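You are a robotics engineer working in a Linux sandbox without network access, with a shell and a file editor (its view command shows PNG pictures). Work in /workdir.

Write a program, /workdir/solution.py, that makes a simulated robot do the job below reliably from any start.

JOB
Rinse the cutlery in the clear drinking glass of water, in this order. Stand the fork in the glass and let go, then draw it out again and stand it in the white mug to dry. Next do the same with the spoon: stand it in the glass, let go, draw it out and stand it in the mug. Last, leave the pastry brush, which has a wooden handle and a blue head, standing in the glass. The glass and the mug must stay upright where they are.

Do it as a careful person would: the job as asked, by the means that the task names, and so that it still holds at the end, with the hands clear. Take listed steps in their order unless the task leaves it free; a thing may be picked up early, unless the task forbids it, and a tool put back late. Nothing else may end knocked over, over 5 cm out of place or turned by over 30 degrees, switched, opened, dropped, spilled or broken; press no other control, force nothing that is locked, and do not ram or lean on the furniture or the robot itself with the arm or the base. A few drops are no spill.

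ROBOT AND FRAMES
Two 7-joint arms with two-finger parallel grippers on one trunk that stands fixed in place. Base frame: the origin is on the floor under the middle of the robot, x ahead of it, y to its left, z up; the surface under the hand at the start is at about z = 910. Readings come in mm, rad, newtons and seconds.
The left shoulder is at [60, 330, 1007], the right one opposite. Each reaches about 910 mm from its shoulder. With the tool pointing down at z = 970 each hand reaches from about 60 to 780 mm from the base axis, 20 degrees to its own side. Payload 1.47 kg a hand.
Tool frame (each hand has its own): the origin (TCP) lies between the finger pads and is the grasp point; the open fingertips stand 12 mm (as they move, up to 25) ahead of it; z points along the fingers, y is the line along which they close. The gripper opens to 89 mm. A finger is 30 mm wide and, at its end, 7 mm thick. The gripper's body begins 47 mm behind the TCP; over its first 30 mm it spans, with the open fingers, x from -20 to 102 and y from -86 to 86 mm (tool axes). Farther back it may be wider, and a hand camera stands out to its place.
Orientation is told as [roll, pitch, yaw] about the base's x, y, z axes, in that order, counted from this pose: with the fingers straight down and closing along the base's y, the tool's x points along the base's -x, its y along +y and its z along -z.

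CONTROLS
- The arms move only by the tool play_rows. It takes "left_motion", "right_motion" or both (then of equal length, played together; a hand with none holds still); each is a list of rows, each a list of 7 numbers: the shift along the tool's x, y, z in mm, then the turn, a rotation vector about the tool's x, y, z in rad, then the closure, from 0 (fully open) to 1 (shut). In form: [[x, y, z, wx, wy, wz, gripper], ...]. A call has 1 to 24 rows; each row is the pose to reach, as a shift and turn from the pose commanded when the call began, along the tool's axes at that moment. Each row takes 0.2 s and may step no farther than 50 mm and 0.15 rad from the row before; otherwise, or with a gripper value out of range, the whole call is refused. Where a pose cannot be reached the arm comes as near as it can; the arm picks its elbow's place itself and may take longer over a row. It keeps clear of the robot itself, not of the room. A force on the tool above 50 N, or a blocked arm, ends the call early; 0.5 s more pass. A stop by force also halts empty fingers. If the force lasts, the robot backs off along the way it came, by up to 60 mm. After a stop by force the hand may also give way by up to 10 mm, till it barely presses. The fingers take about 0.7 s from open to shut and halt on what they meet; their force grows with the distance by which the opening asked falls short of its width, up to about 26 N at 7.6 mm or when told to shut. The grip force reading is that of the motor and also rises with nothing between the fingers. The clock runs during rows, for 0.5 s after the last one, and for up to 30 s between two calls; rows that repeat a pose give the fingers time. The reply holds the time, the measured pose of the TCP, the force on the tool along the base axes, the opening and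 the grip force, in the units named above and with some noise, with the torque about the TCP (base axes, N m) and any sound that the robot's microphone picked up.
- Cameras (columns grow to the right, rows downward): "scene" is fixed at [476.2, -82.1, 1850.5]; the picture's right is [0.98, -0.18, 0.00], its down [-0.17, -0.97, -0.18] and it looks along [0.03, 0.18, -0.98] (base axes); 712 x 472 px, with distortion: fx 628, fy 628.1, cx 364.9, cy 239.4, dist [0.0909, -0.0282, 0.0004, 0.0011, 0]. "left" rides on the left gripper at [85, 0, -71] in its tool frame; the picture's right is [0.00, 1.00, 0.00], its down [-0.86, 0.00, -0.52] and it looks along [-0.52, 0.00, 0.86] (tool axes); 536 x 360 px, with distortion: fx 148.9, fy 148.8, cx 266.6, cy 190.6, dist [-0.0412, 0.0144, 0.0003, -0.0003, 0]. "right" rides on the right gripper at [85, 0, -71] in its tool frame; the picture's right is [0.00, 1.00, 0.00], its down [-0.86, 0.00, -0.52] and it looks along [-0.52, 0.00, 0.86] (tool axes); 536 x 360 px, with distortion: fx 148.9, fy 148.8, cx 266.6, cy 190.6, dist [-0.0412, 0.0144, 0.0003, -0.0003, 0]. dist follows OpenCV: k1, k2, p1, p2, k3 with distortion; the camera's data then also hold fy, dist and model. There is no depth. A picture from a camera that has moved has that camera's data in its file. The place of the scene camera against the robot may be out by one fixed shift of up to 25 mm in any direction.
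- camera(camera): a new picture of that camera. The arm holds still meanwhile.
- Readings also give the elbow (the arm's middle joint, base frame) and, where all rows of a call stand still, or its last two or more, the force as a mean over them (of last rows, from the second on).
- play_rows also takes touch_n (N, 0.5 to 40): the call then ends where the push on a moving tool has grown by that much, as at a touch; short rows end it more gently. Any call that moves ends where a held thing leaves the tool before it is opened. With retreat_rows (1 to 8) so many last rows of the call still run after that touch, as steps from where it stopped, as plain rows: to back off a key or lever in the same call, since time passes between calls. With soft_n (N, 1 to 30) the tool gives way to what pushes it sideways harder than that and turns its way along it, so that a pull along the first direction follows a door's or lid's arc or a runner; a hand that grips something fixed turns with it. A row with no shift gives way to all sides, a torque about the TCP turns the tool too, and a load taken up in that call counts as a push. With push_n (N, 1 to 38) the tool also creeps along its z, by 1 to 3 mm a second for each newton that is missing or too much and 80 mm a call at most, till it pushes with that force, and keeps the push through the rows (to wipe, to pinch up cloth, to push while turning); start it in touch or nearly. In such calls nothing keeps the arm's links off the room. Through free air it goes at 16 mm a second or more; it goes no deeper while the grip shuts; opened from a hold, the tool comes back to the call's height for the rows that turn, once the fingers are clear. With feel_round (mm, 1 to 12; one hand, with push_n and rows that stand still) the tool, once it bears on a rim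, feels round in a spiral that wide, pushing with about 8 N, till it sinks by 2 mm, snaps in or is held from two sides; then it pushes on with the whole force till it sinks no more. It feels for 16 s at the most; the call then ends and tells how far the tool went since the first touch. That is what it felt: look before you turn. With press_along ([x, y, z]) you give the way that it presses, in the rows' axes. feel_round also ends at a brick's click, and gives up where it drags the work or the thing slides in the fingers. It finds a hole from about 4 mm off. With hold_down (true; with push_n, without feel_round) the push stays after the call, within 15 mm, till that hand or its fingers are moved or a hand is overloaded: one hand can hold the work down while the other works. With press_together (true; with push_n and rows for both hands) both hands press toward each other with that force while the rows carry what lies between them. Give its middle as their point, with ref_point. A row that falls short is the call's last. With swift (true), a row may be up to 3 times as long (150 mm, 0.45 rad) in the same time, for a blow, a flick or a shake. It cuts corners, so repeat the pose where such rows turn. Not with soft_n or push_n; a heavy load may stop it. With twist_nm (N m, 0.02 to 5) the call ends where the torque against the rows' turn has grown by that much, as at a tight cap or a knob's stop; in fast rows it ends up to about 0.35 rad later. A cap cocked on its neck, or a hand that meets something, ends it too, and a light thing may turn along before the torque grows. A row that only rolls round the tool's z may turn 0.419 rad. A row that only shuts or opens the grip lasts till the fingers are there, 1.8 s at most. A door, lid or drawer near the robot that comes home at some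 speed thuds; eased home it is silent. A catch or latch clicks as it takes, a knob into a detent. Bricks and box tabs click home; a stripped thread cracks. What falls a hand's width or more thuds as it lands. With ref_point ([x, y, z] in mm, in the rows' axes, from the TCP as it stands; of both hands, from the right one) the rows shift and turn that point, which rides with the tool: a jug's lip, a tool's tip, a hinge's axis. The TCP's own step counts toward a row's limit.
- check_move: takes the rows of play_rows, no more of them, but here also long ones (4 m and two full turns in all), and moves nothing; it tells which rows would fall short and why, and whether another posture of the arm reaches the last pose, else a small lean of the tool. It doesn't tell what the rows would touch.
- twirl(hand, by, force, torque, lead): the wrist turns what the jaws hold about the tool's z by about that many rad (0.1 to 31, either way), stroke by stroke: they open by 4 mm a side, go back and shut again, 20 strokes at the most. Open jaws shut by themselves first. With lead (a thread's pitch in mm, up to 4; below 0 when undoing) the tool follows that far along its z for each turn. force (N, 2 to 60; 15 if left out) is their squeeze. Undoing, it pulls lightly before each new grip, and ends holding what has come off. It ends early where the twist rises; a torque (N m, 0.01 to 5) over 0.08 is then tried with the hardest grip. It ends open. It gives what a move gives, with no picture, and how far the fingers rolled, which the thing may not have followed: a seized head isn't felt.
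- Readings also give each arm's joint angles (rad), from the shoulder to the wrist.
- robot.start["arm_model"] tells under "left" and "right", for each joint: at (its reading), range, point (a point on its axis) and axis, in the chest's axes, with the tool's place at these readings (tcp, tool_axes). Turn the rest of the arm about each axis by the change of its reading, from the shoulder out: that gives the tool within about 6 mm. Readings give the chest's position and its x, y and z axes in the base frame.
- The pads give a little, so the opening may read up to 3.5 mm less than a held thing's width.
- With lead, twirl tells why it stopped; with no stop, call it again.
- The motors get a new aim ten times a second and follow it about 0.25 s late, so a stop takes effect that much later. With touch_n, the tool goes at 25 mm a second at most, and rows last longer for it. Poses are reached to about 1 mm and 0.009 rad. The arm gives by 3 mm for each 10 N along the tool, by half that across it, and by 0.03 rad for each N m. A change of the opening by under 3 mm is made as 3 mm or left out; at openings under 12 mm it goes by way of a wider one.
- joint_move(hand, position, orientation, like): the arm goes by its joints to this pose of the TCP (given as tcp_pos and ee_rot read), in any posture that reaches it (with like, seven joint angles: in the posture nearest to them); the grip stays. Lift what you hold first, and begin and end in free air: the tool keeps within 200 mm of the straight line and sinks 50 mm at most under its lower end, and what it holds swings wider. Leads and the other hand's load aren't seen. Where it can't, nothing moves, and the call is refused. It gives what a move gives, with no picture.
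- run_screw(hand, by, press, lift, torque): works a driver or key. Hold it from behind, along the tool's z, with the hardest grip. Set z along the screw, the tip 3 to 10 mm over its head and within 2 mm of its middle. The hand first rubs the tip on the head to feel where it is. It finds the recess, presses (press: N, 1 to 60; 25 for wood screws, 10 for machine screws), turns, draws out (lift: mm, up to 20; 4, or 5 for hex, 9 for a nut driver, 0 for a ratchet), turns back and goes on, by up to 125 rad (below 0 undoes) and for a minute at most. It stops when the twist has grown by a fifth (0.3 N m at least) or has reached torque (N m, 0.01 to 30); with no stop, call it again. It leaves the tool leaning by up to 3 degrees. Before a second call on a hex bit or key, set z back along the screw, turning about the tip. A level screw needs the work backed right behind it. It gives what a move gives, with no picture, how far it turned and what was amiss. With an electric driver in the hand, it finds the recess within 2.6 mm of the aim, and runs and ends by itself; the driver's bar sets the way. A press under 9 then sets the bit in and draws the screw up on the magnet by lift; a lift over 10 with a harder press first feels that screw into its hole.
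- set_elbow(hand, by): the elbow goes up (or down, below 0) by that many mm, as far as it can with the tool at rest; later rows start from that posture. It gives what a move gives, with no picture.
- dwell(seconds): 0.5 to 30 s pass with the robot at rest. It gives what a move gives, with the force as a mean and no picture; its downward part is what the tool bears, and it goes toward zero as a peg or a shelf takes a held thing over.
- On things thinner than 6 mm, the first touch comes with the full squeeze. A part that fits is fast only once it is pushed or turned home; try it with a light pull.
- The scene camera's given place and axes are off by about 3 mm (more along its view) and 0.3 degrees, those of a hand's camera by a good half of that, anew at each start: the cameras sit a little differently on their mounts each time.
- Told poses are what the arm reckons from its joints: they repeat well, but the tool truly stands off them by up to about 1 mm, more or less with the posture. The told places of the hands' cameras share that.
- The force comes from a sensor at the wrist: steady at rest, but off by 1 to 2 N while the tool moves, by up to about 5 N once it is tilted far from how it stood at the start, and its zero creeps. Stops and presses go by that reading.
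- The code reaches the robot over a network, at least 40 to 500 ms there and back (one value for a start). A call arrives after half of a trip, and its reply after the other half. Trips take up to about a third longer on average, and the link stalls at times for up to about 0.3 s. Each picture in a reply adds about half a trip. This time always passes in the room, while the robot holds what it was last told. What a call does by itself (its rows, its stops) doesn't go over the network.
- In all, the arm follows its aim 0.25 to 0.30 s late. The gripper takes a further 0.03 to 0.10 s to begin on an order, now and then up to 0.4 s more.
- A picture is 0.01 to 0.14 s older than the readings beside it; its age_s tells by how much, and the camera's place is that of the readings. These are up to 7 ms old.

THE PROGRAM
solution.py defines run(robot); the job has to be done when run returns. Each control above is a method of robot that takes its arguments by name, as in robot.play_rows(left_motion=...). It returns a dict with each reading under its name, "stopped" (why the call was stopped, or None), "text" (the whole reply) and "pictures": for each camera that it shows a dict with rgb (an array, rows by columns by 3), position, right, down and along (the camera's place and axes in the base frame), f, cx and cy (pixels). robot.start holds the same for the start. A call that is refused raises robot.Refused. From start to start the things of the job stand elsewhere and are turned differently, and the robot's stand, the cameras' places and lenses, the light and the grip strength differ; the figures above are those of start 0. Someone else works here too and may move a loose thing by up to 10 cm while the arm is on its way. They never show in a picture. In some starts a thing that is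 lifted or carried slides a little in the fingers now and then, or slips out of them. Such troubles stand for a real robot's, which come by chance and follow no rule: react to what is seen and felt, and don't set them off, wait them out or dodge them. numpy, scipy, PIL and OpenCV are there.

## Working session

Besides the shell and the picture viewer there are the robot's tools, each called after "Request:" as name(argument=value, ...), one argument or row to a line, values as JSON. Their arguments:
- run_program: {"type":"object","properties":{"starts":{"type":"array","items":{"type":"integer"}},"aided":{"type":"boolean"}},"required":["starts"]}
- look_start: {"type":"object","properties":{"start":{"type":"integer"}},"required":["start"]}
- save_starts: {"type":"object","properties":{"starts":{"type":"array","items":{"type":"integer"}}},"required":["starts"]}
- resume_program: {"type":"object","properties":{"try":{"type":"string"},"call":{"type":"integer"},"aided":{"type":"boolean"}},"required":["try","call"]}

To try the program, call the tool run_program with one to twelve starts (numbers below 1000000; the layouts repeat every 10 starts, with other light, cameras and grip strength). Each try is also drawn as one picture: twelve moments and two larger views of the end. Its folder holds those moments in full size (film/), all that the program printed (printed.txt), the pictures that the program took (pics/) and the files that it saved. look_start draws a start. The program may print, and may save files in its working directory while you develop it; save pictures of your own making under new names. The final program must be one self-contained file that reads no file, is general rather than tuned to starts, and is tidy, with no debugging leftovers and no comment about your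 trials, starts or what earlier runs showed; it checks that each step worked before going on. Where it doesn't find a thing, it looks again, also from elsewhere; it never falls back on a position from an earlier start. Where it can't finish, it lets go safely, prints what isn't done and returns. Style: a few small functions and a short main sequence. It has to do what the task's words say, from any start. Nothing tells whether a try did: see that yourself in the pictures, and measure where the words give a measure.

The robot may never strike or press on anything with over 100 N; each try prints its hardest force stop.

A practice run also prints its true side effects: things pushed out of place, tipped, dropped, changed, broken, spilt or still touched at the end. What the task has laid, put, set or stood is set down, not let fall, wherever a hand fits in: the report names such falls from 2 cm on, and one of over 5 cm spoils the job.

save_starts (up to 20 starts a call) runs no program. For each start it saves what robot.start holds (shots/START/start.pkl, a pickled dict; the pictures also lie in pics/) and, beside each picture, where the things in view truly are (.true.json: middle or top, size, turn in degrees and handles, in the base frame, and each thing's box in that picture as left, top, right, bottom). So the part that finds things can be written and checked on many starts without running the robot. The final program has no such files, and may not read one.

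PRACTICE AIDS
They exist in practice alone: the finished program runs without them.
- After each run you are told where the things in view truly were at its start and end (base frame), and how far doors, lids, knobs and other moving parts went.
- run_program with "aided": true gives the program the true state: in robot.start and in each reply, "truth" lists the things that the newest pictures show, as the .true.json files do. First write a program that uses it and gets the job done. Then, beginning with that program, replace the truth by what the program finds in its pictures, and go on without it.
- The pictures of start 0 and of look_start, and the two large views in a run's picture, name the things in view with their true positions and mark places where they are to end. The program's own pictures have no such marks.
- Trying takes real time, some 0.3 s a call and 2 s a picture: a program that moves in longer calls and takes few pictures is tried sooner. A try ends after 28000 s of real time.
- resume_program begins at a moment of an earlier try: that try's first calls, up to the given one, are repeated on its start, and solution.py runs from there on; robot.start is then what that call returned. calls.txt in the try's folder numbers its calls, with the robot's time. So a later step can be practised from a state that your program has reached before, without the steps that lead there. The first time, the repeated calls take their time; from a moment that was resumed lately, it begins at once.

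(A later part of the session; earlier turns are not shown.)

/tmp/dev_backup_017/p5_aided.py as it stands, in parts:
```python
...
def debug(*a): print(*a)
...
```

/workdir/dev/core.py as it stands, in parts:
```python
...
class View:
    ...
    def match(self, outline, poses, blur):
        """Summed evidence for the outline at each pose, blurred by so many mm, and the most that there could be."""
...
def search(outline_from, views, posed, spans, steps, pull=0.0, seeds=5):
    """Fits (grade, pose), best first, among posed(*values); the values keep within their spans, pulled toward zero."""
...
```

Request:
run_program(
  starts=[79,85,90,91,92,93,94,95,96,97,98,99],
  aided=true,
)

```text
start 79: the program ran to its end; ended at 500 s after 327 calls; force stops 0; side effects: none; picture: runs/019_start79/film.png
truly, at the start (base frame, mm): fork middle [491.0, 150.0, 921.0], turned 98.0 degrees; tumbler top [635.0, 173.0, 922.0], turned 131.0 degrees; mug top [800.0, -76.0, 917.0], turned 89.0 degrees; spoon middle [407.0, 167.0, 919.0], turned 99.0 degrees; pastry brush middle [515.0, -31.0, 916.0], turned 147.0 degrees; dish cloth middle [475.0, -268.0, 914.0], its own corners [[355.0, -163.0, 916.0], [370.0, -388.0, 913.0], [596.0, -369.0, 913.0], [580.0, -155.0, 913.0]], 99% lying open; tumbler middle [635.0, 173.0, 956.0], turned 131.0 degrees; kettle switch middle [633.0, -254.0, 948.0], turned to 0.0 degrees (shut 0.0, open 14.0); kettle lid middle [743.0, -258.0, 1125.0], turned to -0.0 degrees (shut 0.0, open 82.0); top sink unit drawer middle [574.0, -178.0, 787.0], slid to 0.0 (shut 0.0, open 475.0); kettle middle [728.0, -282.0, 1024.0], turned -120.0 degrees
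truly, at the end (base frame, mm): fork middle [775.0, -66.0, 1000.0], turned -10.0 degrees; mug top [801.0, -77.0, 917.0], turned 89.0 degrees; spoon middle [794.0, -51.0, 993.0], turned -71.0 degrees; pastry brush middle [616.0, 202.0, 1010.0], turned -55.0 degrees; dish cloth middle [475.0, -268.0, 914.0], its own corners [[355.0, -163.0, 916.0], [370.0, -388.0, 913.0], [596.0, -369.0, 913.0], [580.0, -155.0, 913.0]], 99% lying open; kettle switch middle [633.0, -254.0, 948.0], turned to 0.0 degrees (shut 0.0, open 14.0); tumbler middle [636.0, 172.0, 956.0], turned 131.0 degrees; kettle lid middle [743.0, -258.0, 1125.0], turned to -0.0 degrees (shut 0.0, open 82.0)
truly, parts that move: kettle switch turns from 0 (shut) to 14 (open) degrees: 0 at the start, 0 to 0 on the way, 0 at the end; kettle lid turns from 0 (shut) to 82 (open) degrees: -0 at the start, -0 to -0 on the way, -0 at the end; top sink unit drawer slides from 0 (shut) to 475 (open) mm: 0 at the start, 0 to 0 on the way, 0 at the end; second sink unit drawer slides from 0 (shut) to 475 (open) mm: 0 at the start, 0 to 0 on the way, 0 at the end; tap spout turns from 0 (shut) to 60 (open) degrees: 0 at the start, 0 to 0 on the way, 0 at the end; tap lever turns from 0 (shut) to 40 (open) degrees: 0 at the start, 0 to 0 on the way, 0 at the end

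start 85: the program ran to its end; ended at 622 s after 342 calls; force stops 0; side effects: none; picture: runs/019_start85/film.png
truly, at the start (base frame, mm): fork middle [611.0, 218.0, 921.0], turned 26.0 degrees; tumbler top [759.0, -8.0, 922.0], turned 146.0 degrees; mug top [627.0, 40.0, 917.0], turned 92.0 degrees; spoon middle [413.0, 216.0, 920.0], turned -133.0 degrees; pastry brush middle [436.0, 4.0, 916.0], turned -1.0 degrees; mug middle [626.0, 58.0, 957.0], turned 92.0 degrees; dish cloth middle [475.0, -268.0, 914.0], its own corners [[355.0, -163.0, 916.0], [370.0, -388.0, 913.0], [596.0, -369.0, 913.0], [580.0, -155.0, 913.0]], 99% lying open
truly, at the end (base frame, mm): fork middle [601.0, 49.0, 999.0], turned -10.0 degrees; mug top [627.0, 40.0, 917.0], turned 92.0 degrees; spoon middle [621.0, 67.0, 994.0], turned -71.0 degrees; pastry brush middle [740.0, 22.0, 1010.0], turned -59.0 degrees; dish cloth middle [475.0, -268.0, 914.0], its own corners [[355.0, -163.0, 916.0], [370.0, -388.0, 913.0], [596.0, -369.0, 913.0], [580.0, -155.0, 913.0]], 99% lying open; kettle switch middle [633.0, -254.0, 948.0], turned to 0.0 degrees (shut 0.0, open 14.0); kettle lid middle [743.0, -258.0, 1125.0], turned to -0.0 degrees (shut 0.0, open 82.0)
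truly, parts that move: kettle switch turns from 0 (shut) to 14 (open) degrees: 0 at the start, 0 to 0 on the way, 0 at the end; top sink unit drawer slides from 0 (shut) to 475 (open) mm: 0 at the start, 0 to 0 on the way, 0 at the end; kettle lid turns from 0 (shut) to 82 (open) degrees: -0 at the start, -0 to -0 on the way, -0 at the end; tap spout turns from 0 (shut) to 60 (open) degrees: 0 at the start, 0 to 0 on the way, 0 at the end; tap lever turns from 0 (shut) to 40 (open) degrees: 0 at the start, 0 to 0 on the way, 0 at the end

start 90: the program ran to its end; ended at 481 s after 310 calls; force stops 0; side effects: none; picture: runs/019_start90/film.png
truly, at the start (base frame, mm): fork middle [658.0, 54.0, 921.0], turned -171.0 degrees; tumbler top [635.0, 186.0, 922.0], turned -119.0 degrees; mug top [820.0, 17.0, 917.0], turned -78.0 degrees; spoon middle [478.0, 136.0, 919.0], turned -63.0 degrees; pastry brush middle [480.0, -100.0, 916.0], turned -45.0 degrees; dish cloth middle [525.0, -318.0, 914.0], its own corners [[405.0, -213.0, 916.0], [420.0, -438.0, 913.0], [646.0, -419.0, 913.0], [630.0, -205.0, 913.0]], 99% lying open; tumbler middle [635.0, 186.0, 956.0], turned -119.0 degrees; kettle switch middle [683.0, -304.0, 948.0], turned to 0.0 degrees (shut 0.0, open 14.0)
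truly, at the end (base frame, mm): fork middle [793.0, 24.0, 1000.0], turned -30.0 degrees; tumbler top [635.0, 186.0, 922.0], turned -119.0 degrees; mug top [820.0, 17.0, 917.0], turned -78.0 degrees; spoon middle [795.0, 7.0, 992.0], turned 21.0 degrees; pastry brush middle [612.0, 213.0, 1010.0], turned -50.0 degrees; dish cloth middle [525.0, -318.0, 914.0], its own corners [[405.0, -213.0, 916.0], [420.0, -438.0, 913.0], [646.0, -419.0, 913.0], [630.0, -205.0, 913.0]], 99% lying open; tumbler middle [635.0, 186.0, 956.0], turned -119.0 degrees; kettle switch middle [683.0, -304.0, 948.0], turned to 0.0 degrees (shut 0.0, open 14.0)
truly, parts that move: kettle switch turns from 0 (shut) to 14 (open) degrees: 0 at the start, 0 to 0 on the way, 0 at the end; top sink unit drawer slides from 0 (shut) to 475 (open) mm: 0 at the start, 0 to 0 on the way, 0 at the end; kettle lid turns from 0 (shut) to 82 (open) degrees: -0 at the start, -0 to -0 on the way, -0 at the end; second sink unit drawer slides from 0 (shut) to 475 (open) mm: 0 at the start, 0 to 0 on the way, 0 at the end; tap spout turns from 0 (shut) to 60 (open) degrees: 0 at the start, 0 to 0 on the way, 0 at the end; tap lever turns from 0 (shut) to 40 (open) degrees: 0 at the start, 0 to 0 on the way, 0 at the end

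start 91: the program ran to its end; ended at 520 s after 302 calls; force stops 0; side effects: none; picture: runs/019_start91/film.png
truly, at the start (base frame, mm): fork middle [483.0, 56.0, 921.0], turned -94.0 degrees; tumbler top [558.0, 123.0, 922.0], turned -97.0 degrees; mug top [579.0, -134.0, 917.0], turned 18.0 degrees; spoon middle [390.0, 50.0, 919.0], turned -78.0 degrees; pastry brush middle [430.0, -150.0, 916.0], turned -45.0 degrees; tumbler middle [558.0, 123.0, 956.0], turned -97.0 degrees; mug middle [596.0, -129.0, 957.0], turned 18.0 degrees; dish cloth middle [475.0, -368.0, 914.0], its own corners [[355.0, -263.0, 916.0], [370.0, -488.0, 913.0], [596.0, -469.0, 913.0], [580.0, -255.0, 913.0]], 99% lying open; kettle switch middle [633.0, -354.0, 948.0], turned to 0.0 degrees (shut 0.0, open 14.0); kettle lid middle [743.0, -358.0, 1125.0], turned to -0.0 degrees (shut 0.0, open 82.0)
truly, at the end (base frame, mm): fork middle [556.0, -120.0, 999.0], turned -19.0 degrees; mug top [580.0, -135.0, 917.0], turned 18.0 degrees; spoon middle [578.0, -109.0, 993.0], turned -81.0 degrees; pastry brush middle [539.0, 152.0, 1010.0], turned -60.0 degrees; dish cloth middle [475.0, -368.0, 914.0], its own corners [[355.0, -263.0, 916.0], [370.0, -488.0, 913.0], [596.0, -469.0, 913.0], [580.0, -255.0, 913.0]], 99% lying open; kettle switch middle [633.0, -354.0, 948.0], turned to 0.0 degrees (shut 0.0, open 14.0); tumbler middle [558.0, 122.0, 956.0], turned -96.0 degrees; mug middle [597.0, -129.0, 957.0], turned 18.0 degrees; kettle lid middle [743.0, -358.0, 1125.0], turned to -0.0 degrees (shut 0.0, open 82.0)
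truly, parts that move: kettle switch turns from 0 (shut) to 14 (open) degrees: 0 at the start, 0 to 0 on the way, 0 at the end; kettle lid turns from 0 (shut) to 82 (open) degrees: -0 at the start, -0 to -0 on the way, -0 at the end; top sink unit drawer slides from 0 (shut) to 475 (open) mm: 0 at the start, 0 to 0 on the way, 0 at the end; tap spout turns from 0 (shut) to 60 (open) degrees: 0 at the start, 0 to 0 on the way, 0 at the end; tap lever turns from 0 (shut) to 40 (open) degrees: 0 at the start, 0 to 0 on the way, 0 at the end; second sink unit drawer slides from 0 (shut) to 475 (open) mm: 0 at the start, 0 to 0 on the way, 0 at the end

start 92: the program ran to its end; ended at 520 s after 337 calls; force stops 0; side effects: none; picture: runs/019_start92/film.png
truly, at the start (base frame, mm): fork middle [514.0, 184.0, 921.0], turned 55.0 degrees; tumbler top [672.0, 132.0, 922.0], turned -114.0 degrees; mug top [619.0, -39.0, 917.0], turned 116.0 degrees; spoon middle [400.0, 140.0, 919.0], turned -90.0 degrees; pastry brush middle [413.0, -59.0, 916.0], turned 11.0 degrees; dish cloth middle [475.0, -268.0, 914.0], its own corners [[355.0, -163.0, 916.0], [370.0, -388.0, 913.0], [596.0, -369.0, 913.0], [580.0, -155.0, 913.0]], 99% lying open; mug middle [611.0, -23.0, 957.0], turned 116.0 degrees; kettle switch middle [633.0, -254.0, 948.0], turned to 0.0 degrees (shut 0.0, open 14.0); tumbler middle [672.0, 132.0, 956.0], turned -114.0 degrees; kettle lid middle [743.0, -258.0, 1125.0], turned to -0.0 degrees (shut 0.0, open 82.0); kettle middle [728.0, -282.0, 1024.0], turned -120.0 degrees; top sink unit drawer middle [574.0, -178.0, 787.0], slid to 0.0 (shut 0.0, open 475.0)
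truly, at the end (base frame, mm): fork middle [597.0, -22.0, 999.0], turned -23.0 degrees; tumbler top [670.0, 133.0, 922.0], turned -115.0 degrees; mug top [619.0, -39.0, 917.0], turned 116.0 degrees; spoon middle [615.0, -13.0, 992.0], turned -80.0 degrees; pastry brush middle [644.0, 157.0, 1010.0], turned -41.0 degrees; dish cloth middle [475.0, -268.0, 914.0], its own corners [[355.0, -163.0, 916.0], [370.0, -388.0, 913.0], [596.0, -369.0, 913.0], [580.0, -155.0, 913.0]], 99% lying open; kettle switch middle [633.0, -254.0, 948.0], turned to 0.0 degrees (shut 0.0, open 14.0); kettle lid middle [743.0, -258.0, 1125.0], turned to -0.0 degrees (shut 0.0, open 82.0)
truly, parts that move: kettle switch turns from 0 (shut) to 14 (open) degrees: 0 at the start, 0 to 0 on the way, 0 at the end; kettle lid turns from 0 (shut) to 82 (open) degrees: -0 at the start, -0 to -0 on the way, -0 at the end; top sink unit drawer slides from 0 (shut) to 475 (open) mm: 0 at the start, 0 to 0 on the way, 0 at the end; second sink unit drawer slides from 0 (shut) to 475 (open) mm: 0 at the start, 0 to 0 on the way, 0 at the end; tap spout turns from 0 (shut) to 60 (open) degrees: 0 at the start, 0 to 0 on the way, 0 at the end; tap lever turns from 0 (shut) to 40 (open) degrees: 0 at the start, 0 to 0 on the way, 0 at the end
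the fork has slid in the right hand

start 93: the program ran to its end; ended at 516 s after 348 calls; force stops 0; side effects: none; picture: runs/019_start93/film.png
truly, at the start (base frame, mm): fork middle [527.0, 226.0, 922.0], turned -140.0 degrees; tumbler top [862.0, 98.0, 922.0], turned 116.0 degrees; mug top [590.0, -24.0, 917.0], turned -55.0 degrees; spoon middle [390.0, 245.0, 919.0], turned -78.0 degrees; pastry brush middle [400.0, -72.0, 916.0], turned 30.0 degrees; mug middle [600.0, -39.0, 957.0], turned -55.0 degrees; dish cloth middle [475.0, -268.0, 914.0], its own corners [[355.0, -163.0, 916.0], [370.0, -388.0, 913.0], [596.0, -369.0, 913.0], [580.0, -155.0, 913.0]], 99% lying open; kettle switch middle [633.0, -254.0, 948.0], turned to 0.0 degrees (shut 0.0, open 14.0); kettle lid middle [743.0, -258.0, 1125.0], turned to -0.0 degrees (shut 0.0, open 82.0); top sink unit drawer middle [574.0, -178.0, 787.0], slid to 0.0 (shut 0.0, open 475.0); kettle middle [728.0, -282.0, 1024.0], turned -120.0 degrees
truly, at the end (base frame, mm): fork middle [566.0, -11.0, 1000.0], turned -19.0 degrees; mug top [590.0, -25.0, 917.0], turned -55.0 degrees; spoon middle [587.0, 2.0, 993.0], turned -80.0 degrees; pastry brush middle [834.0, 120.0, 1010.0], turned -38.0 degrees; dish cloth middle [475.0, -268.0, 914.0], its own corners [[355.0, -163.0, 916.0], [370.0, -388.0, 913.0], [596.0, -369.0, 913.0], [580.0, -155.0, 913.0]], 99% lying open; kettle switch middle [633.0, -254.0, 948.0], turned to 0.0 degrees (shut 0.0, open 14.0); kettle lid middle [743.0, -258.0, 1125.0], turned to -0.0 degrees (shut 0.0, open 82.0)
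truly, parts that move: kettle switch turns from 0 (shut) to 14 (open) degrees: 0 at the start, 0 to 0 on the way, 0 at the end; kettle lid turns from 0 (shut) to 82 (open) degrees: -0 at the start, -0 to -0 on the way, -0 at the end; top sink unit drawer slides from 0 (shut) to 475 (open) mm: 0 at the start, 0 to 0 on the way, 0 at the end; tap spout turns from 0 (shut) to 60 (open) degrees: 0 at the start, 0 to 0 on the way, 0 at the end; tap lever turns from 0 (shut) to 40 (open) degrees: 0 at the start, 0 to 0 on the way, 0 at the end; wall cupboard light button slides from 0 (shut) to 2 (open) mm: -0 at the start, -0 to -0 on the way, -0 at the end

start 94: the program ran to its end; ended at 555 s after 295 calls; force stops 0; side effects: none; picture: runs/019_start94/film.png
truly, at the start (base frame, mm): fork middle [447.0, 174.0, 921.0], turned 64.0 degrees; tumbler top [683.0, 142.0, 922.0], turned -24.0 degrees; mug top [578.0, -37.0, 917.0], turned 63.0 degrees; spoon middle [300.0, 155.0, 919.0], turned 89.0 degrees; pastry brush middle [365.0, -63.0, 916.0], turned -33.0 degrees; mug middle [586.0, -21.0, 957.0], turned 63.0 degrees; dish cloth middle [425.0, -268.0, 914.0], its own corners [[305.0, -163.0, 916.0], [320.0, -388.0, 913.0], [546.0, -369.0, 913.0], [530.0, -155.0, 913.0]], 99% lying open; kettle lid middle [693.0, -258.0, 1125.0], turned to -0.0 degrees (shut 0.0, open 82.0); kettle switch middle [583.0, -254.0, 948.0], turned to 0.0 degrees (shut 0.0, open 14.0); kettle middle [678.0, -282.0, 1024.0], turned -120.0 degrees
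truly, at the end (base frame, mm): fork middle [556.0, -23.0, 999.0], turned -22.0 degrees; mug top [579.0, -40.0, 917.0], turned 63.0 degrees; spoon middle [576.0, -13.0, 993.0], turned -79.0 degrees; pastry brush middle [656.0, 166.0, 1010.0], turned -42.0 degrees; dish cloth middle [425.0, -268.0, 914.0], its own corners [[305.0, -163.0, 916.0], [320.0, -388.0, 913.0], [546.0, -369.0, 913.0], [530.0, -155.0, 913.0]], 99% lying open; kettle switch middle [583.0, -254.0, 948.0], turned to 0.0 degrees (shut 0.0, open 14.0); kettle lid middle [693.0, -258.0, 1125.0], turned to -0.0 degrees (shut 0.0, open 82.0); kettle middle [678.0, -282.0, 1024.0], turned -120.0 degrees
truly, parts that move: kettle lid turns from 0 (shut) to 82 (open) degrees: -0 at the start, -0 to -0 on the way, -0 at the end; kettle switch turns from 0 (shut) to 14 (open) degrees: 0 at the start, 0 to 0 on the way, 0 at the end; top sink unit drawer slides from 0 (shut) to 475 (open) mm: 0 at the start, 0 to 0 on the way, 0 at the end; tap spout turns from 0 (shut) to 60 (open) degrees: 0 at the start, 0 to 0 on the way, 0 at the end; tap lever turns from 0 (shut) to 40 (open) degrees: 0 at the start, 0 to 0 on the way, 0 at the end; second sink unit drawer slides from 0 (shut) to 475 (open) mm: 0 at the start, 0 to 0 on the way, 0 at the end

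start 95: the program ran to its end; ended at 535 s after 329 calls; force stops 0; side effects: none; picture: runs/019_start95/film.png
truly, at the start (base frame, mm): fork middle [611.0, 218.0, 921.0], turned 26.0 degrees; tumbler top [759.0, -8.0, 922.0], turned 146.0 degrees; mug top [627.0, 40.0, 917.0], turned 92.0 degrees; spoon middle [413.0, 216.0, 920.0], turned -133.0 degrees; pastry brush middle [436.0, 4.0, 916.0], turned -1.0 degrees; dish cloth middle [475.0, -268.0, 914.0], its own corners [[355.0, -163.0, 916.0], [370.0, -388.0, 913.0], [596.0, -369.0, 913.0], [580.0, -155.0, 913.0]], 99% lying open; mug middle [626.0, 58.0, 957.0], turned 92.0 degrees; kettle switch middle [633.0, -254.0, 948.0], turned to 0.0 degrees (shut 0.0, open 14.0); kettle lid middle [743.0, -258.0, 1125.0], turned to -0.0 degrees (shut 0.0, open 82.0); top sink unit drawer middle [574.0, -178.0, 787.0], slid to 0.0 (shut 0.0, open 475.0); tumbler middle [759.0, -8.0, 956.0], turned 146.0 degrees; kettle middle [728.0, -282.0, 1024.0], turned -120.0 degrees
truly, at the end (base frame, mm): fork middle [601.0, 50.0, 1000.0], turned -8.0 degrees; tumbler top [759.0, -8.0, 922.0], turned 147.0 degrees; mug top [627.0, 40.0, 917.0], turned 92.0 degrees; spoon middle [618.0, 65.0, 993.0], turned -69.0 degrees; pastry brush middle [741.0, 23.0, 1010.0], turned -59.0 degrees; dish cloth middle [475.0, -268.0, 914.0], its own corners [[355.0, -163.0, 916.0], [370.0, -388.0, 913.0], [596.0, -369.0, 913.0], [580.0, -155.0, 913.0]], 99% lying open; kettle switch middle [633.0, -254.0, 948.0], turned to 0.0 degrees (shut 0.0, open 14.0); kettle lid middle [743.0, -258.0, 1125.0], turned to -0.0 degrees (shut 0.0, open 82.0)
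truly, parts that move: kettle switch turns from 0 (shut) to 14 (open) degrees: 0 at the start, 0 to 0 on the way, 0 at the end; kettle lid turns from 0 (shut) to 82 (open) degrees: -0 at the start, -0 to -0 on the way, -0 at the end; top sink unit drawer slides from 0 (shut) to 475 (open) mm: 0 at the start, 0 to 0 on the way, 0 at the end; tap lever turns from 0 (shut) to 40 (open) degrees: 0 at the start, 0 to 0 on the way, 0 at the end; second sink unit drawer slides from 0 (shut) to 475 (open) mm: 0 at the start, 0 to 0 on the way, 0 at the end; tap spout turns from 0 (shut) to 60 (open) degrees: 0 at the start, 0 to 0 on the way, 0 at the end

start 96: the program ran to its end; ended at 482 s after 315 calls; force stops 0; side effects: none; picture: runs/019_start96/film.png
truly, at the start (base frame, mm): fork middle [500.0, 111.0, 921.0], turned -68.0 degrees; tumbler top [818.0, 139.0, 922.0], turned 16.0 degrees; mug top [713.0, -82.0, 917.0], turned -104.0 degrees; spoon middle [360.0, 169.0, 919.0], turned 81.0 degrees; pastry brush middle [432.0, -57.0, 916.0], turned 175.0 degrees; dish cloth middle [475.0, -318.0, 914.0], its own corners [[355.0, -213.0, 916.0], [370.0, -438.0, 913.0], [596.0, -419.0, 913.0], [580.0, -204.0, 913.0]], 99% lying open; mug middle [709.0, -99.0, 957.0], turned -104.0 degrees; kettle switch middle [633.0, -304.0, 948.0], turned to 0.0 degrees (shut 0.0, open 14.0); kettle lid middle [743.0, -308.0, 1125.0], turned to -0.0 degrees (shut 0.0, open 82.0); top sink unit drawer middle [575.0, -228.0, 787.0], slid to 0.0 (shut 0.0, open 475.0)
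truly, at the end (base frame, mm): fork middle [689.0, -67.0, 1000.0], turned -22.0 degrees; mug top [713.0, -82.0, 917.0], turned -104.0 degrees; spoon middle [708.0, -56.0, 993.0], turned -79.0 degrees; pastry brush middle [787.0, 157.0, 1010.0], turned -31.0 degrees; dish cloth middle [475.0, -318.0, 914.0], its own corners [[355.0, -213.0, 916.0], [370.0, -438.0, 913.0], [596.0, -419.0, 913.0], [580.0, -204.0, 913.0]], 99% lying open; kettle switch middle [633.0, -304.0, 948.0], turned to 0.0 degrees (shut 0.0, open 14.0); kettle lid middle [743.0, -308.0, 1125.0], turned to -0.0 degrees (shut 0.0, open 82.0)
truly, parts that move: kettle switch turns from 0 (shut) to 14 (open) degrees: 0 at the start, 0 to 0 on the way, 0 at the end; kettle lid turns from 0 (shut) to 82 (open) degrees: -0 at the start, -0 to -0 on the way, -0 at the end; top sink unit drawer slides from 0 (shut) to 475 (open) mm: 0 at the start, 0 to 0 on the way, 0 at the end; tap spout turns from 0 (shut) to 60 (open) degrees: 0 at the start, 0 to 0 on the way, 0 at the end; tap lever turns from 0 (shut) to 40 (open) degrees: 0 at the start, 0 to 0 on the way, 0 at the end; second sink unit drawer slides from 0 (shut) to 475 (open) mm: 0 at the start, 0 to 0 on the way, 0 at the end

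start 97: the program ran to its end; ended at 618 s after 343 calls; force stops 0; side effects: none; picture: runs/019_start97/film.png
truly, at the start (base frame, mm): fork middle [489.0, 170.0, 921.0], turned -91.0 degrees; tumbler top [809.0, 189.0, 922.0], turned 136.0 degrees; mug top [771.0, -18.0, 917.0], turned 65.0 degrees; spoon middle [365.0, 106.0, 919.0], turned 74.0 degrees; pastry brush middle [523.0, -45.0, 916.0], turned 169.0 degrees; dish cloth middle [475.0, -268.0, 914.0], its own corners [[355.0, -163.0, 916.0], [370.0, -388.0, 913.0], [596.0, -369.0, 913.0], [580.0, -155.0, 913.0]], 99% lying open; kettle switch middle [633.0, -254.0, 948.0], turned to 0.0 degrees (shut 0.0, open 14.0); kettle lid middle [743.0, -258.0, 1125.0], turned to -0.0 degrees (shut 0.0, open 82.0); kettle middle [728.0, -282.0, 1024.0], turned -120.0 degrees
truly, at the end (base frame, mm): fork middle [746.0, -6.0, 1000.0], turned -9.0 degrees; spoon middle [757.0, 5.0, 992.0], turned -59.0 degrees; pastry brush middle [774.0, 182.0, 1010.0], turned 10.0 degrees; dish cloth middle [475.0, -268.0, 914.0], its own corners [[355.0, -163.0, 916.0], [370.0, -388.0, 913.0], [596.0, -369.0, 913.0], [580.0, -155.0, 913.0]], 99% lying open; kettle switch middle [633.0, -254.0, 948.0], turned to 0.0 degrees (shut 0.0, open 14.0); kettle lid middle [743.0, -258.0, 1125.0], turned to -0.0 degrees (shut 0.0, open 82.0)
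truly, parts that move: kettle switch turns from 0 (shut) to 14 (open) degrees: 0 at the start, 0 to 0 on the way, 0 at the end; kettle lid turns from 0 (shut) to 82 (open) degrees: -0 at the start, -0 to -0 on the way, -0 at the end; top sink unit drawer slides from 0 (shut) to 475 (open) mm: 0 at the start, 0 to 0 on the way, 0 at the end; tap spout turns from 0 (shut) to 60 (open) degrees: 0 at the start, 0 to 0 on the way, 0 at the end; tap lever turns from 0 (shut) to 40 (open) degrees: 0 at the start, 0 to 0 on the way, 0 at the end

start 98: the program ran to its end; ended at 531 s after 332 calls; force stops 0; side effects: none; picture: runs/019_start98/film.png
truly, at the start (base frame, mm): fork middle [629.0, 144.0, 921.0], turned -177.0 degrees; tumbler top [821.0, 144.0, 922.0], turned 133.0 degrees; mug top [755.0, -57.0, 917.0], turned 174.0 degrees; spoon middle [467.0, 23.0, 919.0], turned -160.0 degrees; pastry brush middle [518.0, -99.0, 916.0], turned -157.0 degrees; dish cloth middle [525.0, -318.0, 914.0], its own corners [[405.0, -213.0, 916.0], [420.0, -438.0, 913.0], [646.0, -419.0, 913.0], [630.0, -205.0, 913.0]], 99% lying open; kettle switch middle [683.0, -304.0, 948.0], turned to 0.0 degrees (shut 0.0, open 14.0); mug middle [737.0, -55.0, 957.0], turned 174.0 degrees
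truly, at the end (base frame, mm): fork middle [736.0, -37.0, 999.0], turned -57.0 degrees; mug top [755.0, -57.0, 917.0], turned 174.0 degrees; spoon middle [731.0, -56.0, 995.0], turned 0.0 degrees; pastry brush middle [791.0, 163.0, 1010.0], turned -30.0 degrees; dish cloth middle [525.0, -318.0, 914.0], its own corners [[405.0, -213.0, 916.0], [420.0, -438.0, 913.0], [646.0, -419.0, 913.0], [630.0, -205.0, 913.0]], 99% lying open; kettle switch middle [683.0, -304.0, 948.0], turned to 0.0 degrees (shut 0.0, open 14.0)
truly, parts that move: kettle switch turns from 0 (shut) to 14 (open) degrees: 0 at the start, 0 to 0 on the way, 0 at the end; top sink unit drawer slides from 0 (shut) to 475 (open) mm: 0 at the start, 0 to 0 on the way, 0 at the end; tap lever turns from 0 (shut) to 40 (open) degrees: 0 at the start, 0 to 0 on the way, 0 at the end; kettle lid turns from 0 (shut) to 82 (open) degrees: -0 at the start, -0 to -0 on the way, -0 at the end; tap spout turns from 0 (shut) to 60 (open) degrees: 0 at the start, 0 to 0 on the way, 0 at the end
the right hand missed the fork

start 99: the program ran to its end; ended at 759 s after 403 calls; force stops 0; side effects: none; picture: runs/019_start99/film.png
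truly, at the start (base frame, mm): fork middle [491.0, 150.0, 921.0], turned 98.0 degrees; tumbler top [635.0, 173.0, 922.0], turned 131.0 degrees; mug top [800.0, -76.0, 917.0], turned 89.0 degrees; spoon middle [407.0, 167.0, 919.0], turned 99.0 degrees; pastry brush middle [515.0, -31.0, 916.0], turned 147.0 degrees; dish cloth middle [475.0, -268.0, 914.0], its own corners [[355.0, -163.0, 916.0], [370.0, -388.0, 913.0], [596.0, -369.0, 913.0], [580.0, -155.0, 913.0]], 99% lying open; kettle switch middle [633.0, -254.0, 948.0], turned to 0.0 degrees (shut 0.0, open 14.0); kettle lid middle [743.0, -258.0, 1125.0], turned to -0.0 degrees (shut 0.0, open 82.0); tumbler middle [635.0, 173.0, 956.0], turned 131.0 degrees; kettle middle [728.0, -282.0, 1024.0], turned -120.0 degrees; top sink unit drawer middle [574.0, -178.0, 787.0], slid to 0.0 (shut 0.0, open 475.0)
truly, at the end (base frame, mm): fork middle [776.0, -71.0, 999.0], turned -13.0 degrees; mug top [802.0, -81.0, 917.0], turned 88.0 degrees; spoon middle [794.0, -58.0, 996.0], turned -69.0 degrees; pastry brush middle [608.0, 196.0, 1010.0], turned -40.0 degrees; dish cloth middle [475.0, -268.0, 914.0], its own corners [[355.0, -163.0, 916.0], [370.0, -388.0, 913.0], [596.0, -369.0, 913.0], [580.0, -155.0, 913.0]], 99% lying open; kettle switch middle [633.0, -254.0, 948.0], turned to 0.0 degrees (shut 0.0, open 14.0); tumbler middle [635.0, 173.0, 956.0], turned 131.0 degrees; kettle lid middle [743.0, -258.0, 1125.0], turned to -0.0 degrees (shut 0.0, open 82.0)
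truly, parts that move: kettle switch turns from 0 (shut) to 14 (open) degrees: 0 at the start, 0 to 0 on the way, 0 at the end; kettle lid turns from 0 (shut) to 82 (open) degrees: -0 at the start, -0 to -0 on the way, -0 at the end; top sink unit drawer slides from 0 (shut) to 475 (open) mm: 0 at the start, 0 to 0 on the way, 0 at the end; tap spout turns from 0 (shut) to 60 (open) degrees: 0 at the start, 0 to 0 on the way, 0 at the end; tap lever turns from 0 (shut) to 40 (open) degrees: 0 at the start, 0 to 0 on the way, 0 at the end; second sink unit drawer slides from 0 (shut) to 475 (open) mm: 0 at the start, 0 to 0 on the way, 0 at the end; right wall cupboard door turns from 0 (shut) to 108 (open) degrees: 0 at the start, 0 to 0 on the way, 0 at the end
the fork slipped out
the spoon slipped out
the right hand missed the pastry brush
```

View /workdir/runs/019_start99/film.png

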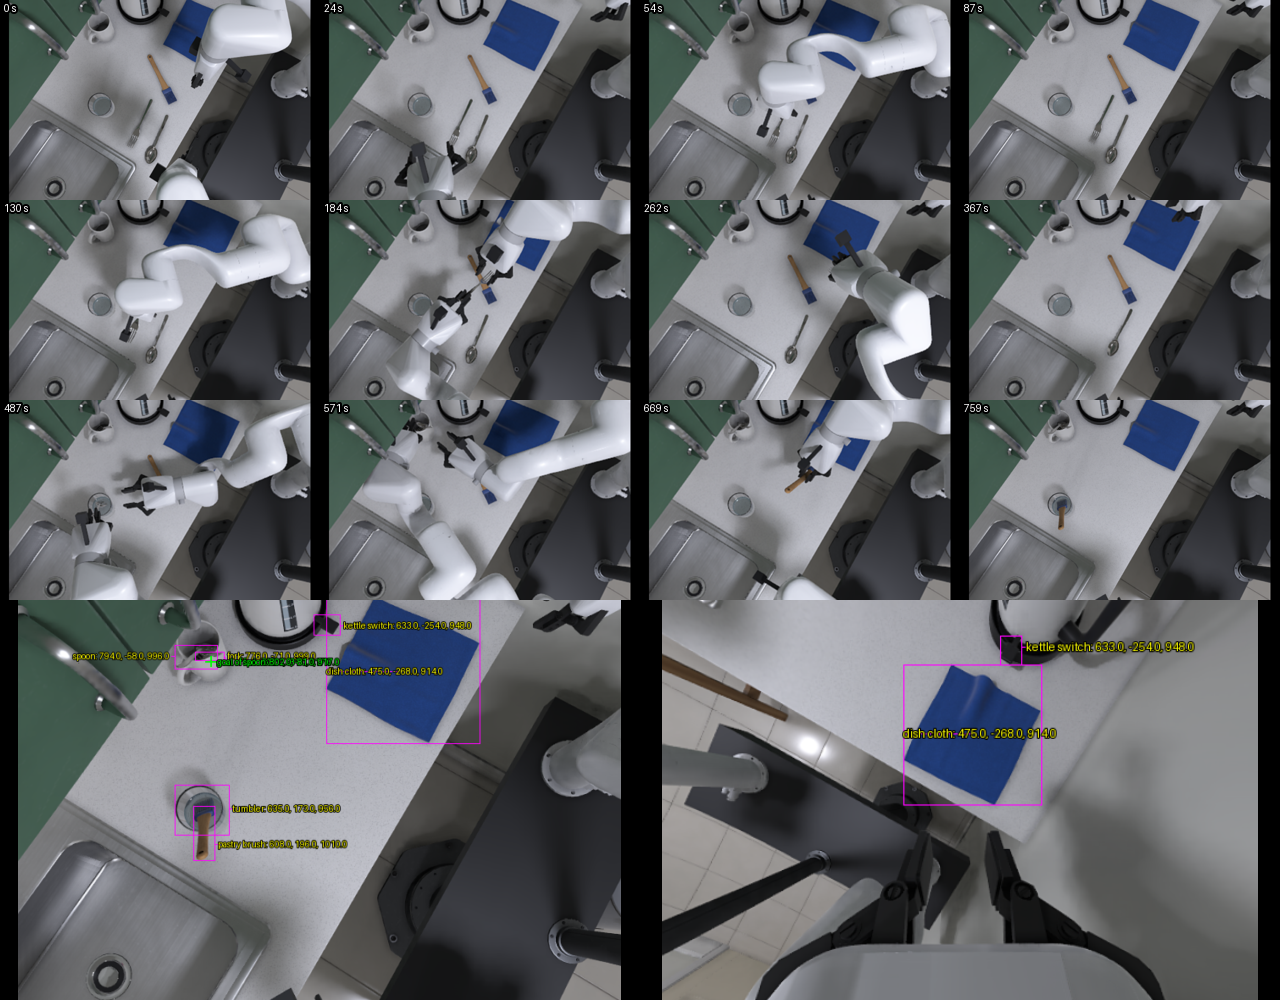

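```bash
cd /workdir/dev; cp -r /workdir/dev /tmp/dev_backup_019; cat > stats.py <<'E'
import glob,re,sys,numpy as np,collections
np.set_printoptions(precision=2,suppress=True,linewidth=200)
S=collections.defaultdict(list)
for pat in sys.argv[1:]:
  for d in sorted(glob.glob('/workdir/runs/'+pat+'_start*')):
    step=None;k=0
    for l in open(d+'/debug.txt'):
        if not l.startswith(' '): step=l.split()[0]; arg=l; k=0
        m=re.match(r'    find (.+?) \[(\d+)\] (\d+) (\w+) grade ([\d.]+) rivals \[(.*?)\]',l)
        if m and m[3]!='28':
            S['find',m[1],step,m[4]].append(float(m[5]))
            if m[4]=='True' and m[6].count(',')>1: S['rival used',m[1],step].append(float(m[5]))
            e=re.search(r'err \(array\(\[(.*?)\]\), (-?\d+)',l)
            if e and step=='pick': e=np.abs(np.r_[np.array(e[1].split(','),float),float(e[2])]); [S['pick err',m[1],n].append(v) for n,v in zip('xya',e)]
        m=re.match(r'    hold (\w+) (.+?) \d+ grade \[([\d.]+).*? err (\[\[.*?\]\])',l)
        if m:
            S['hold grade',m[1],m[2]].append(float(m[3])); e=np.abs(eval(m[4]))
            S['hold err along',m[1]].append(e[1,0]); S['hold err across',m[1]].append(e[1 if m[1]=='left' else 0,2])
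        m=re.match(r'    standing (.+?) \d+ (\d+) grade ([-\d.]+)',l)
        if m: S['standing',m[1],'mug' if 'mug' in arg else 'glass',m[2]].append(float(m[3]))
        m=re.match(r'    refind (\w+) \[(.*?), (.*?)\] moved (\d+) err \[(.*?)\]',l)
        if m:
            S['refind helper',m[1],k].append(float(m[2])); S['refind own',m[1],k].append(float(m[3])); S['refind err',m[1],k].append(np.linalg.norm(np.array(m[5].split(),float))); S['refind moved',k].append(float(m[4])); k+=1
        m=re.match(r'    touch left .*?left \[(.*?)\]',l)
        if m and step=='stand': S['rise',].append(float(m[1].split()[2])-26)
        if 'REFUSED' in l: print(d[-11:],l[:260].strip())
for k in sorted(S,key=str): print(k,len(S[k]),np.quantile(S[k],[0,.1,.5,.9,1]))
E
python3 stats.py 019
```

```text
019_start85 REFUSED it found no way there; nothing moved
019_start90 REFUSED it found no way there; nothing moved
019_start91 REFUSED it found no way there; nothing moved
019_start93 REFUSED it found no way there; nothing moved
019_start93 REFUSED it found no way there; nothing moved
('find', 'fork', 'pick', 'True') 27 [0.46 0.48 0.54 0.57 0.59]
('find', 'fork', 'seek', 'True') 13 [0.47 0.5  0.55 0.62 0.67]
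('find', 'glass', 'seek', 'False') 2 [0.36 0.36 0.36 0.36 0.36]
('find', 'glass', 'seek', 'True') 12 [0.6  0.74 0.9  0.94 0.94]
('find', 'glass', 'stand', 'False') 1 [0.38 0.38 0.38 0.38 0.38]
('find', 'glass', 'stand', 'True') 107 [0.44 0.54 0.67 0.76 0.88]
('find', 'mug', 'seek', 'False') 2 [0.57 0.57 0.57 0.58 0.58]
('find', 'mug', 'seek', 'True') 12 [0.64 0.78 0.85 0.88 0.9 ]
('find', 'mug', 'stand', 'False') 2 [0.49 0.49 0.49 0.49 0.49]
('find', 'mug', 'stand', 'True') 70 [0.55 0.62 0.71 0.8  0.89]
('find', 'pastry brush', 'pick', 'True') 19 [0.75 0.77 0.8  0.83 0.84]
('find', 'pastry brush', 'seek', 'True') 12 [0.78 0.81 0.85 0.89 0.89]
('find', 'spoon', 'pick', 'True') 18 [0.39 0.42 0.5  0.56 0.57]
('find', 'spoon', 'seek', 'False') 4 [0.43 0.43 0.44 0.46 0.46]
('find', 'spoon', 'seek', 'True') 13 [0.43 0.47 0.52 0.64 0.66]
('hold err across', 'left') 60 [0.  0.9 2.  5.1 8. ]
('hold err across', 'right') 37 [0.  0.  2.  5.4 8. ]
('hold err along', 'left') 60 [0. 1. 3. 7. 8.]
('hold err along', 'right') 37 [ 0.  1.  3.  7. 10.]
('hold grade', 'left', 'fork') 24 [0.42 0.43 0.53 0.63 0.66]
('hold grade', 'left', 'pastry brush') 12 [0.51 0.52 0.55 0.67 0.73]
('hold grade', 'left', 'spoon') 24 [0.34 0.4  0.52 0.61 0.69]
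('hold grade', 'right', 'fork') 13 [0.34 0.36 0.41 0.48 0.5 ]
('hold grade', 'right', 'pastry brush') 12 [0.46 0.51 0.55 0.57 0.58]
('hold grade', 'right', 'spoon') 12 [0.31 0.34 0.41 0.47 0.51]
('pick err', 'fork', 'a') 27 [0. 0. 0. 1. 1.]
('pick err', 'fork', 'x') 27 [ 0.   0.6  2.   4.  10. ]
('pick err', 'fork', 'y') 27 [0. 0. 1. 4. 5.]
('pick err', 'pastry brush', 'a') 19 [0. 0. 0. 1. 1.]
('pick err', 'pastry brush', 'x') 19 [0. 1. 2. 5. 5.]
('pick err', 'pastry brush', 'y') 19 [0.  1.  1.  2.2 3. ]
('pick err', 'spoon', 'a') 18 [0. 0. 1. 2. 3.]
('pick err', 'spoon', 'x') 18 [0.  0.  2.  4.3 6. ]
('pick err', 'spoon', 'y') 18 [0.  0.  2.  5.3 6. ]
('refind err', 'glass', 0) 36 [0.   1.   1.41 2.53 3.61]
('refind err', 'glass', 1) 36 [0.   1.   1.41 2.83 3.  ]
('refind err', 'glass', 2) 36 [0.   0.   1.41 2.62 4.12]
('refind err', 'mug', 0) 24 [0.   1.   1.71 3.97 6.32]
('refind err', 'mug', 1) 24 [1.   1.   1.71 3.06 5.  ]
('refind err', 'mug', 2) 24 [1.   1.12 2.24 3.61 4.47]
('refind helper', 'glass', 0) 36 [0.38 0.58 0.68 0.76 0.88]
('refind helper', 'glass', 1) 36 [0.44 0.55 0.68 0.77 0.85]
('refind helper', 'glass', 2) 36 [0.44 0.52 0.65 0.76 0.86]
('refind helper', 'mug', 0) 24 [0.62 0.64 0.71 0.86 0.89]
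('refind helper', 'mug', 1) 24 [0.49 0.56 0.71 0.76 0.8 ]
('refind helper', 'mug', 2) 24 [0.49 0.61 0.72 0.78 0.85]
('refind moved', 0) 60 [ 0.  1.  3. 11. 16.]
('refind moved', 1) 60 [0.  0.9 1.5 3.  7. ]
('refind moved', 2) 60 [0. 0. 1. 3. 4.]
('refind own', 'glass', 0) 36 [0.43 0.51 0.6  0.68 0.71]
('refind own', 'glass', 1) 36 [0.7  0.72 0.78 0.83 0.86]
('refind own', 'glass', 2) 36 [0.5  0.62 0.71 0.78 0.83]
('refind own', 'mug', 0) 24 [0.5  0.56 0.62 0.75 0.77]
('refind own', 'mug', 1) 24 [0.48 0.55 0.61 0.68 0.72]
('refind own', 'mug', 2) 24 [0.63 0.68 0.75 0.78 0.8 ]
('rise',) 60 [-7.9  -6.4  -2.9   1.21  7.7 ]
('rival used', 'fork', 'seek') 1 [0.5 0.5 0.5 0.5 0.5]
('rival used', 'spoon', 'seek') 1 [0.46 0.46 0.46 0.46 0.46]
('standing', 'fork', 'glass', '20') 12 [0.2  0.33 0.47 0.55 0.63]
('standing', 'fork', 'mug', '20') 12 [0.31 0.34 0.45 0.52 0.59]
('standing', 'pastry brush', 'glass', '20') 12 [0.47 0.49 0.6  0.73 0.73]
('standing', 'spoon', 'glass', '20') 12 [0.2  0.29 0.37 0.43 0.66]
('standing', 'spoon', 'mug', '20') 12 [0.21 0.24 0.29 0.39 0.65]
```

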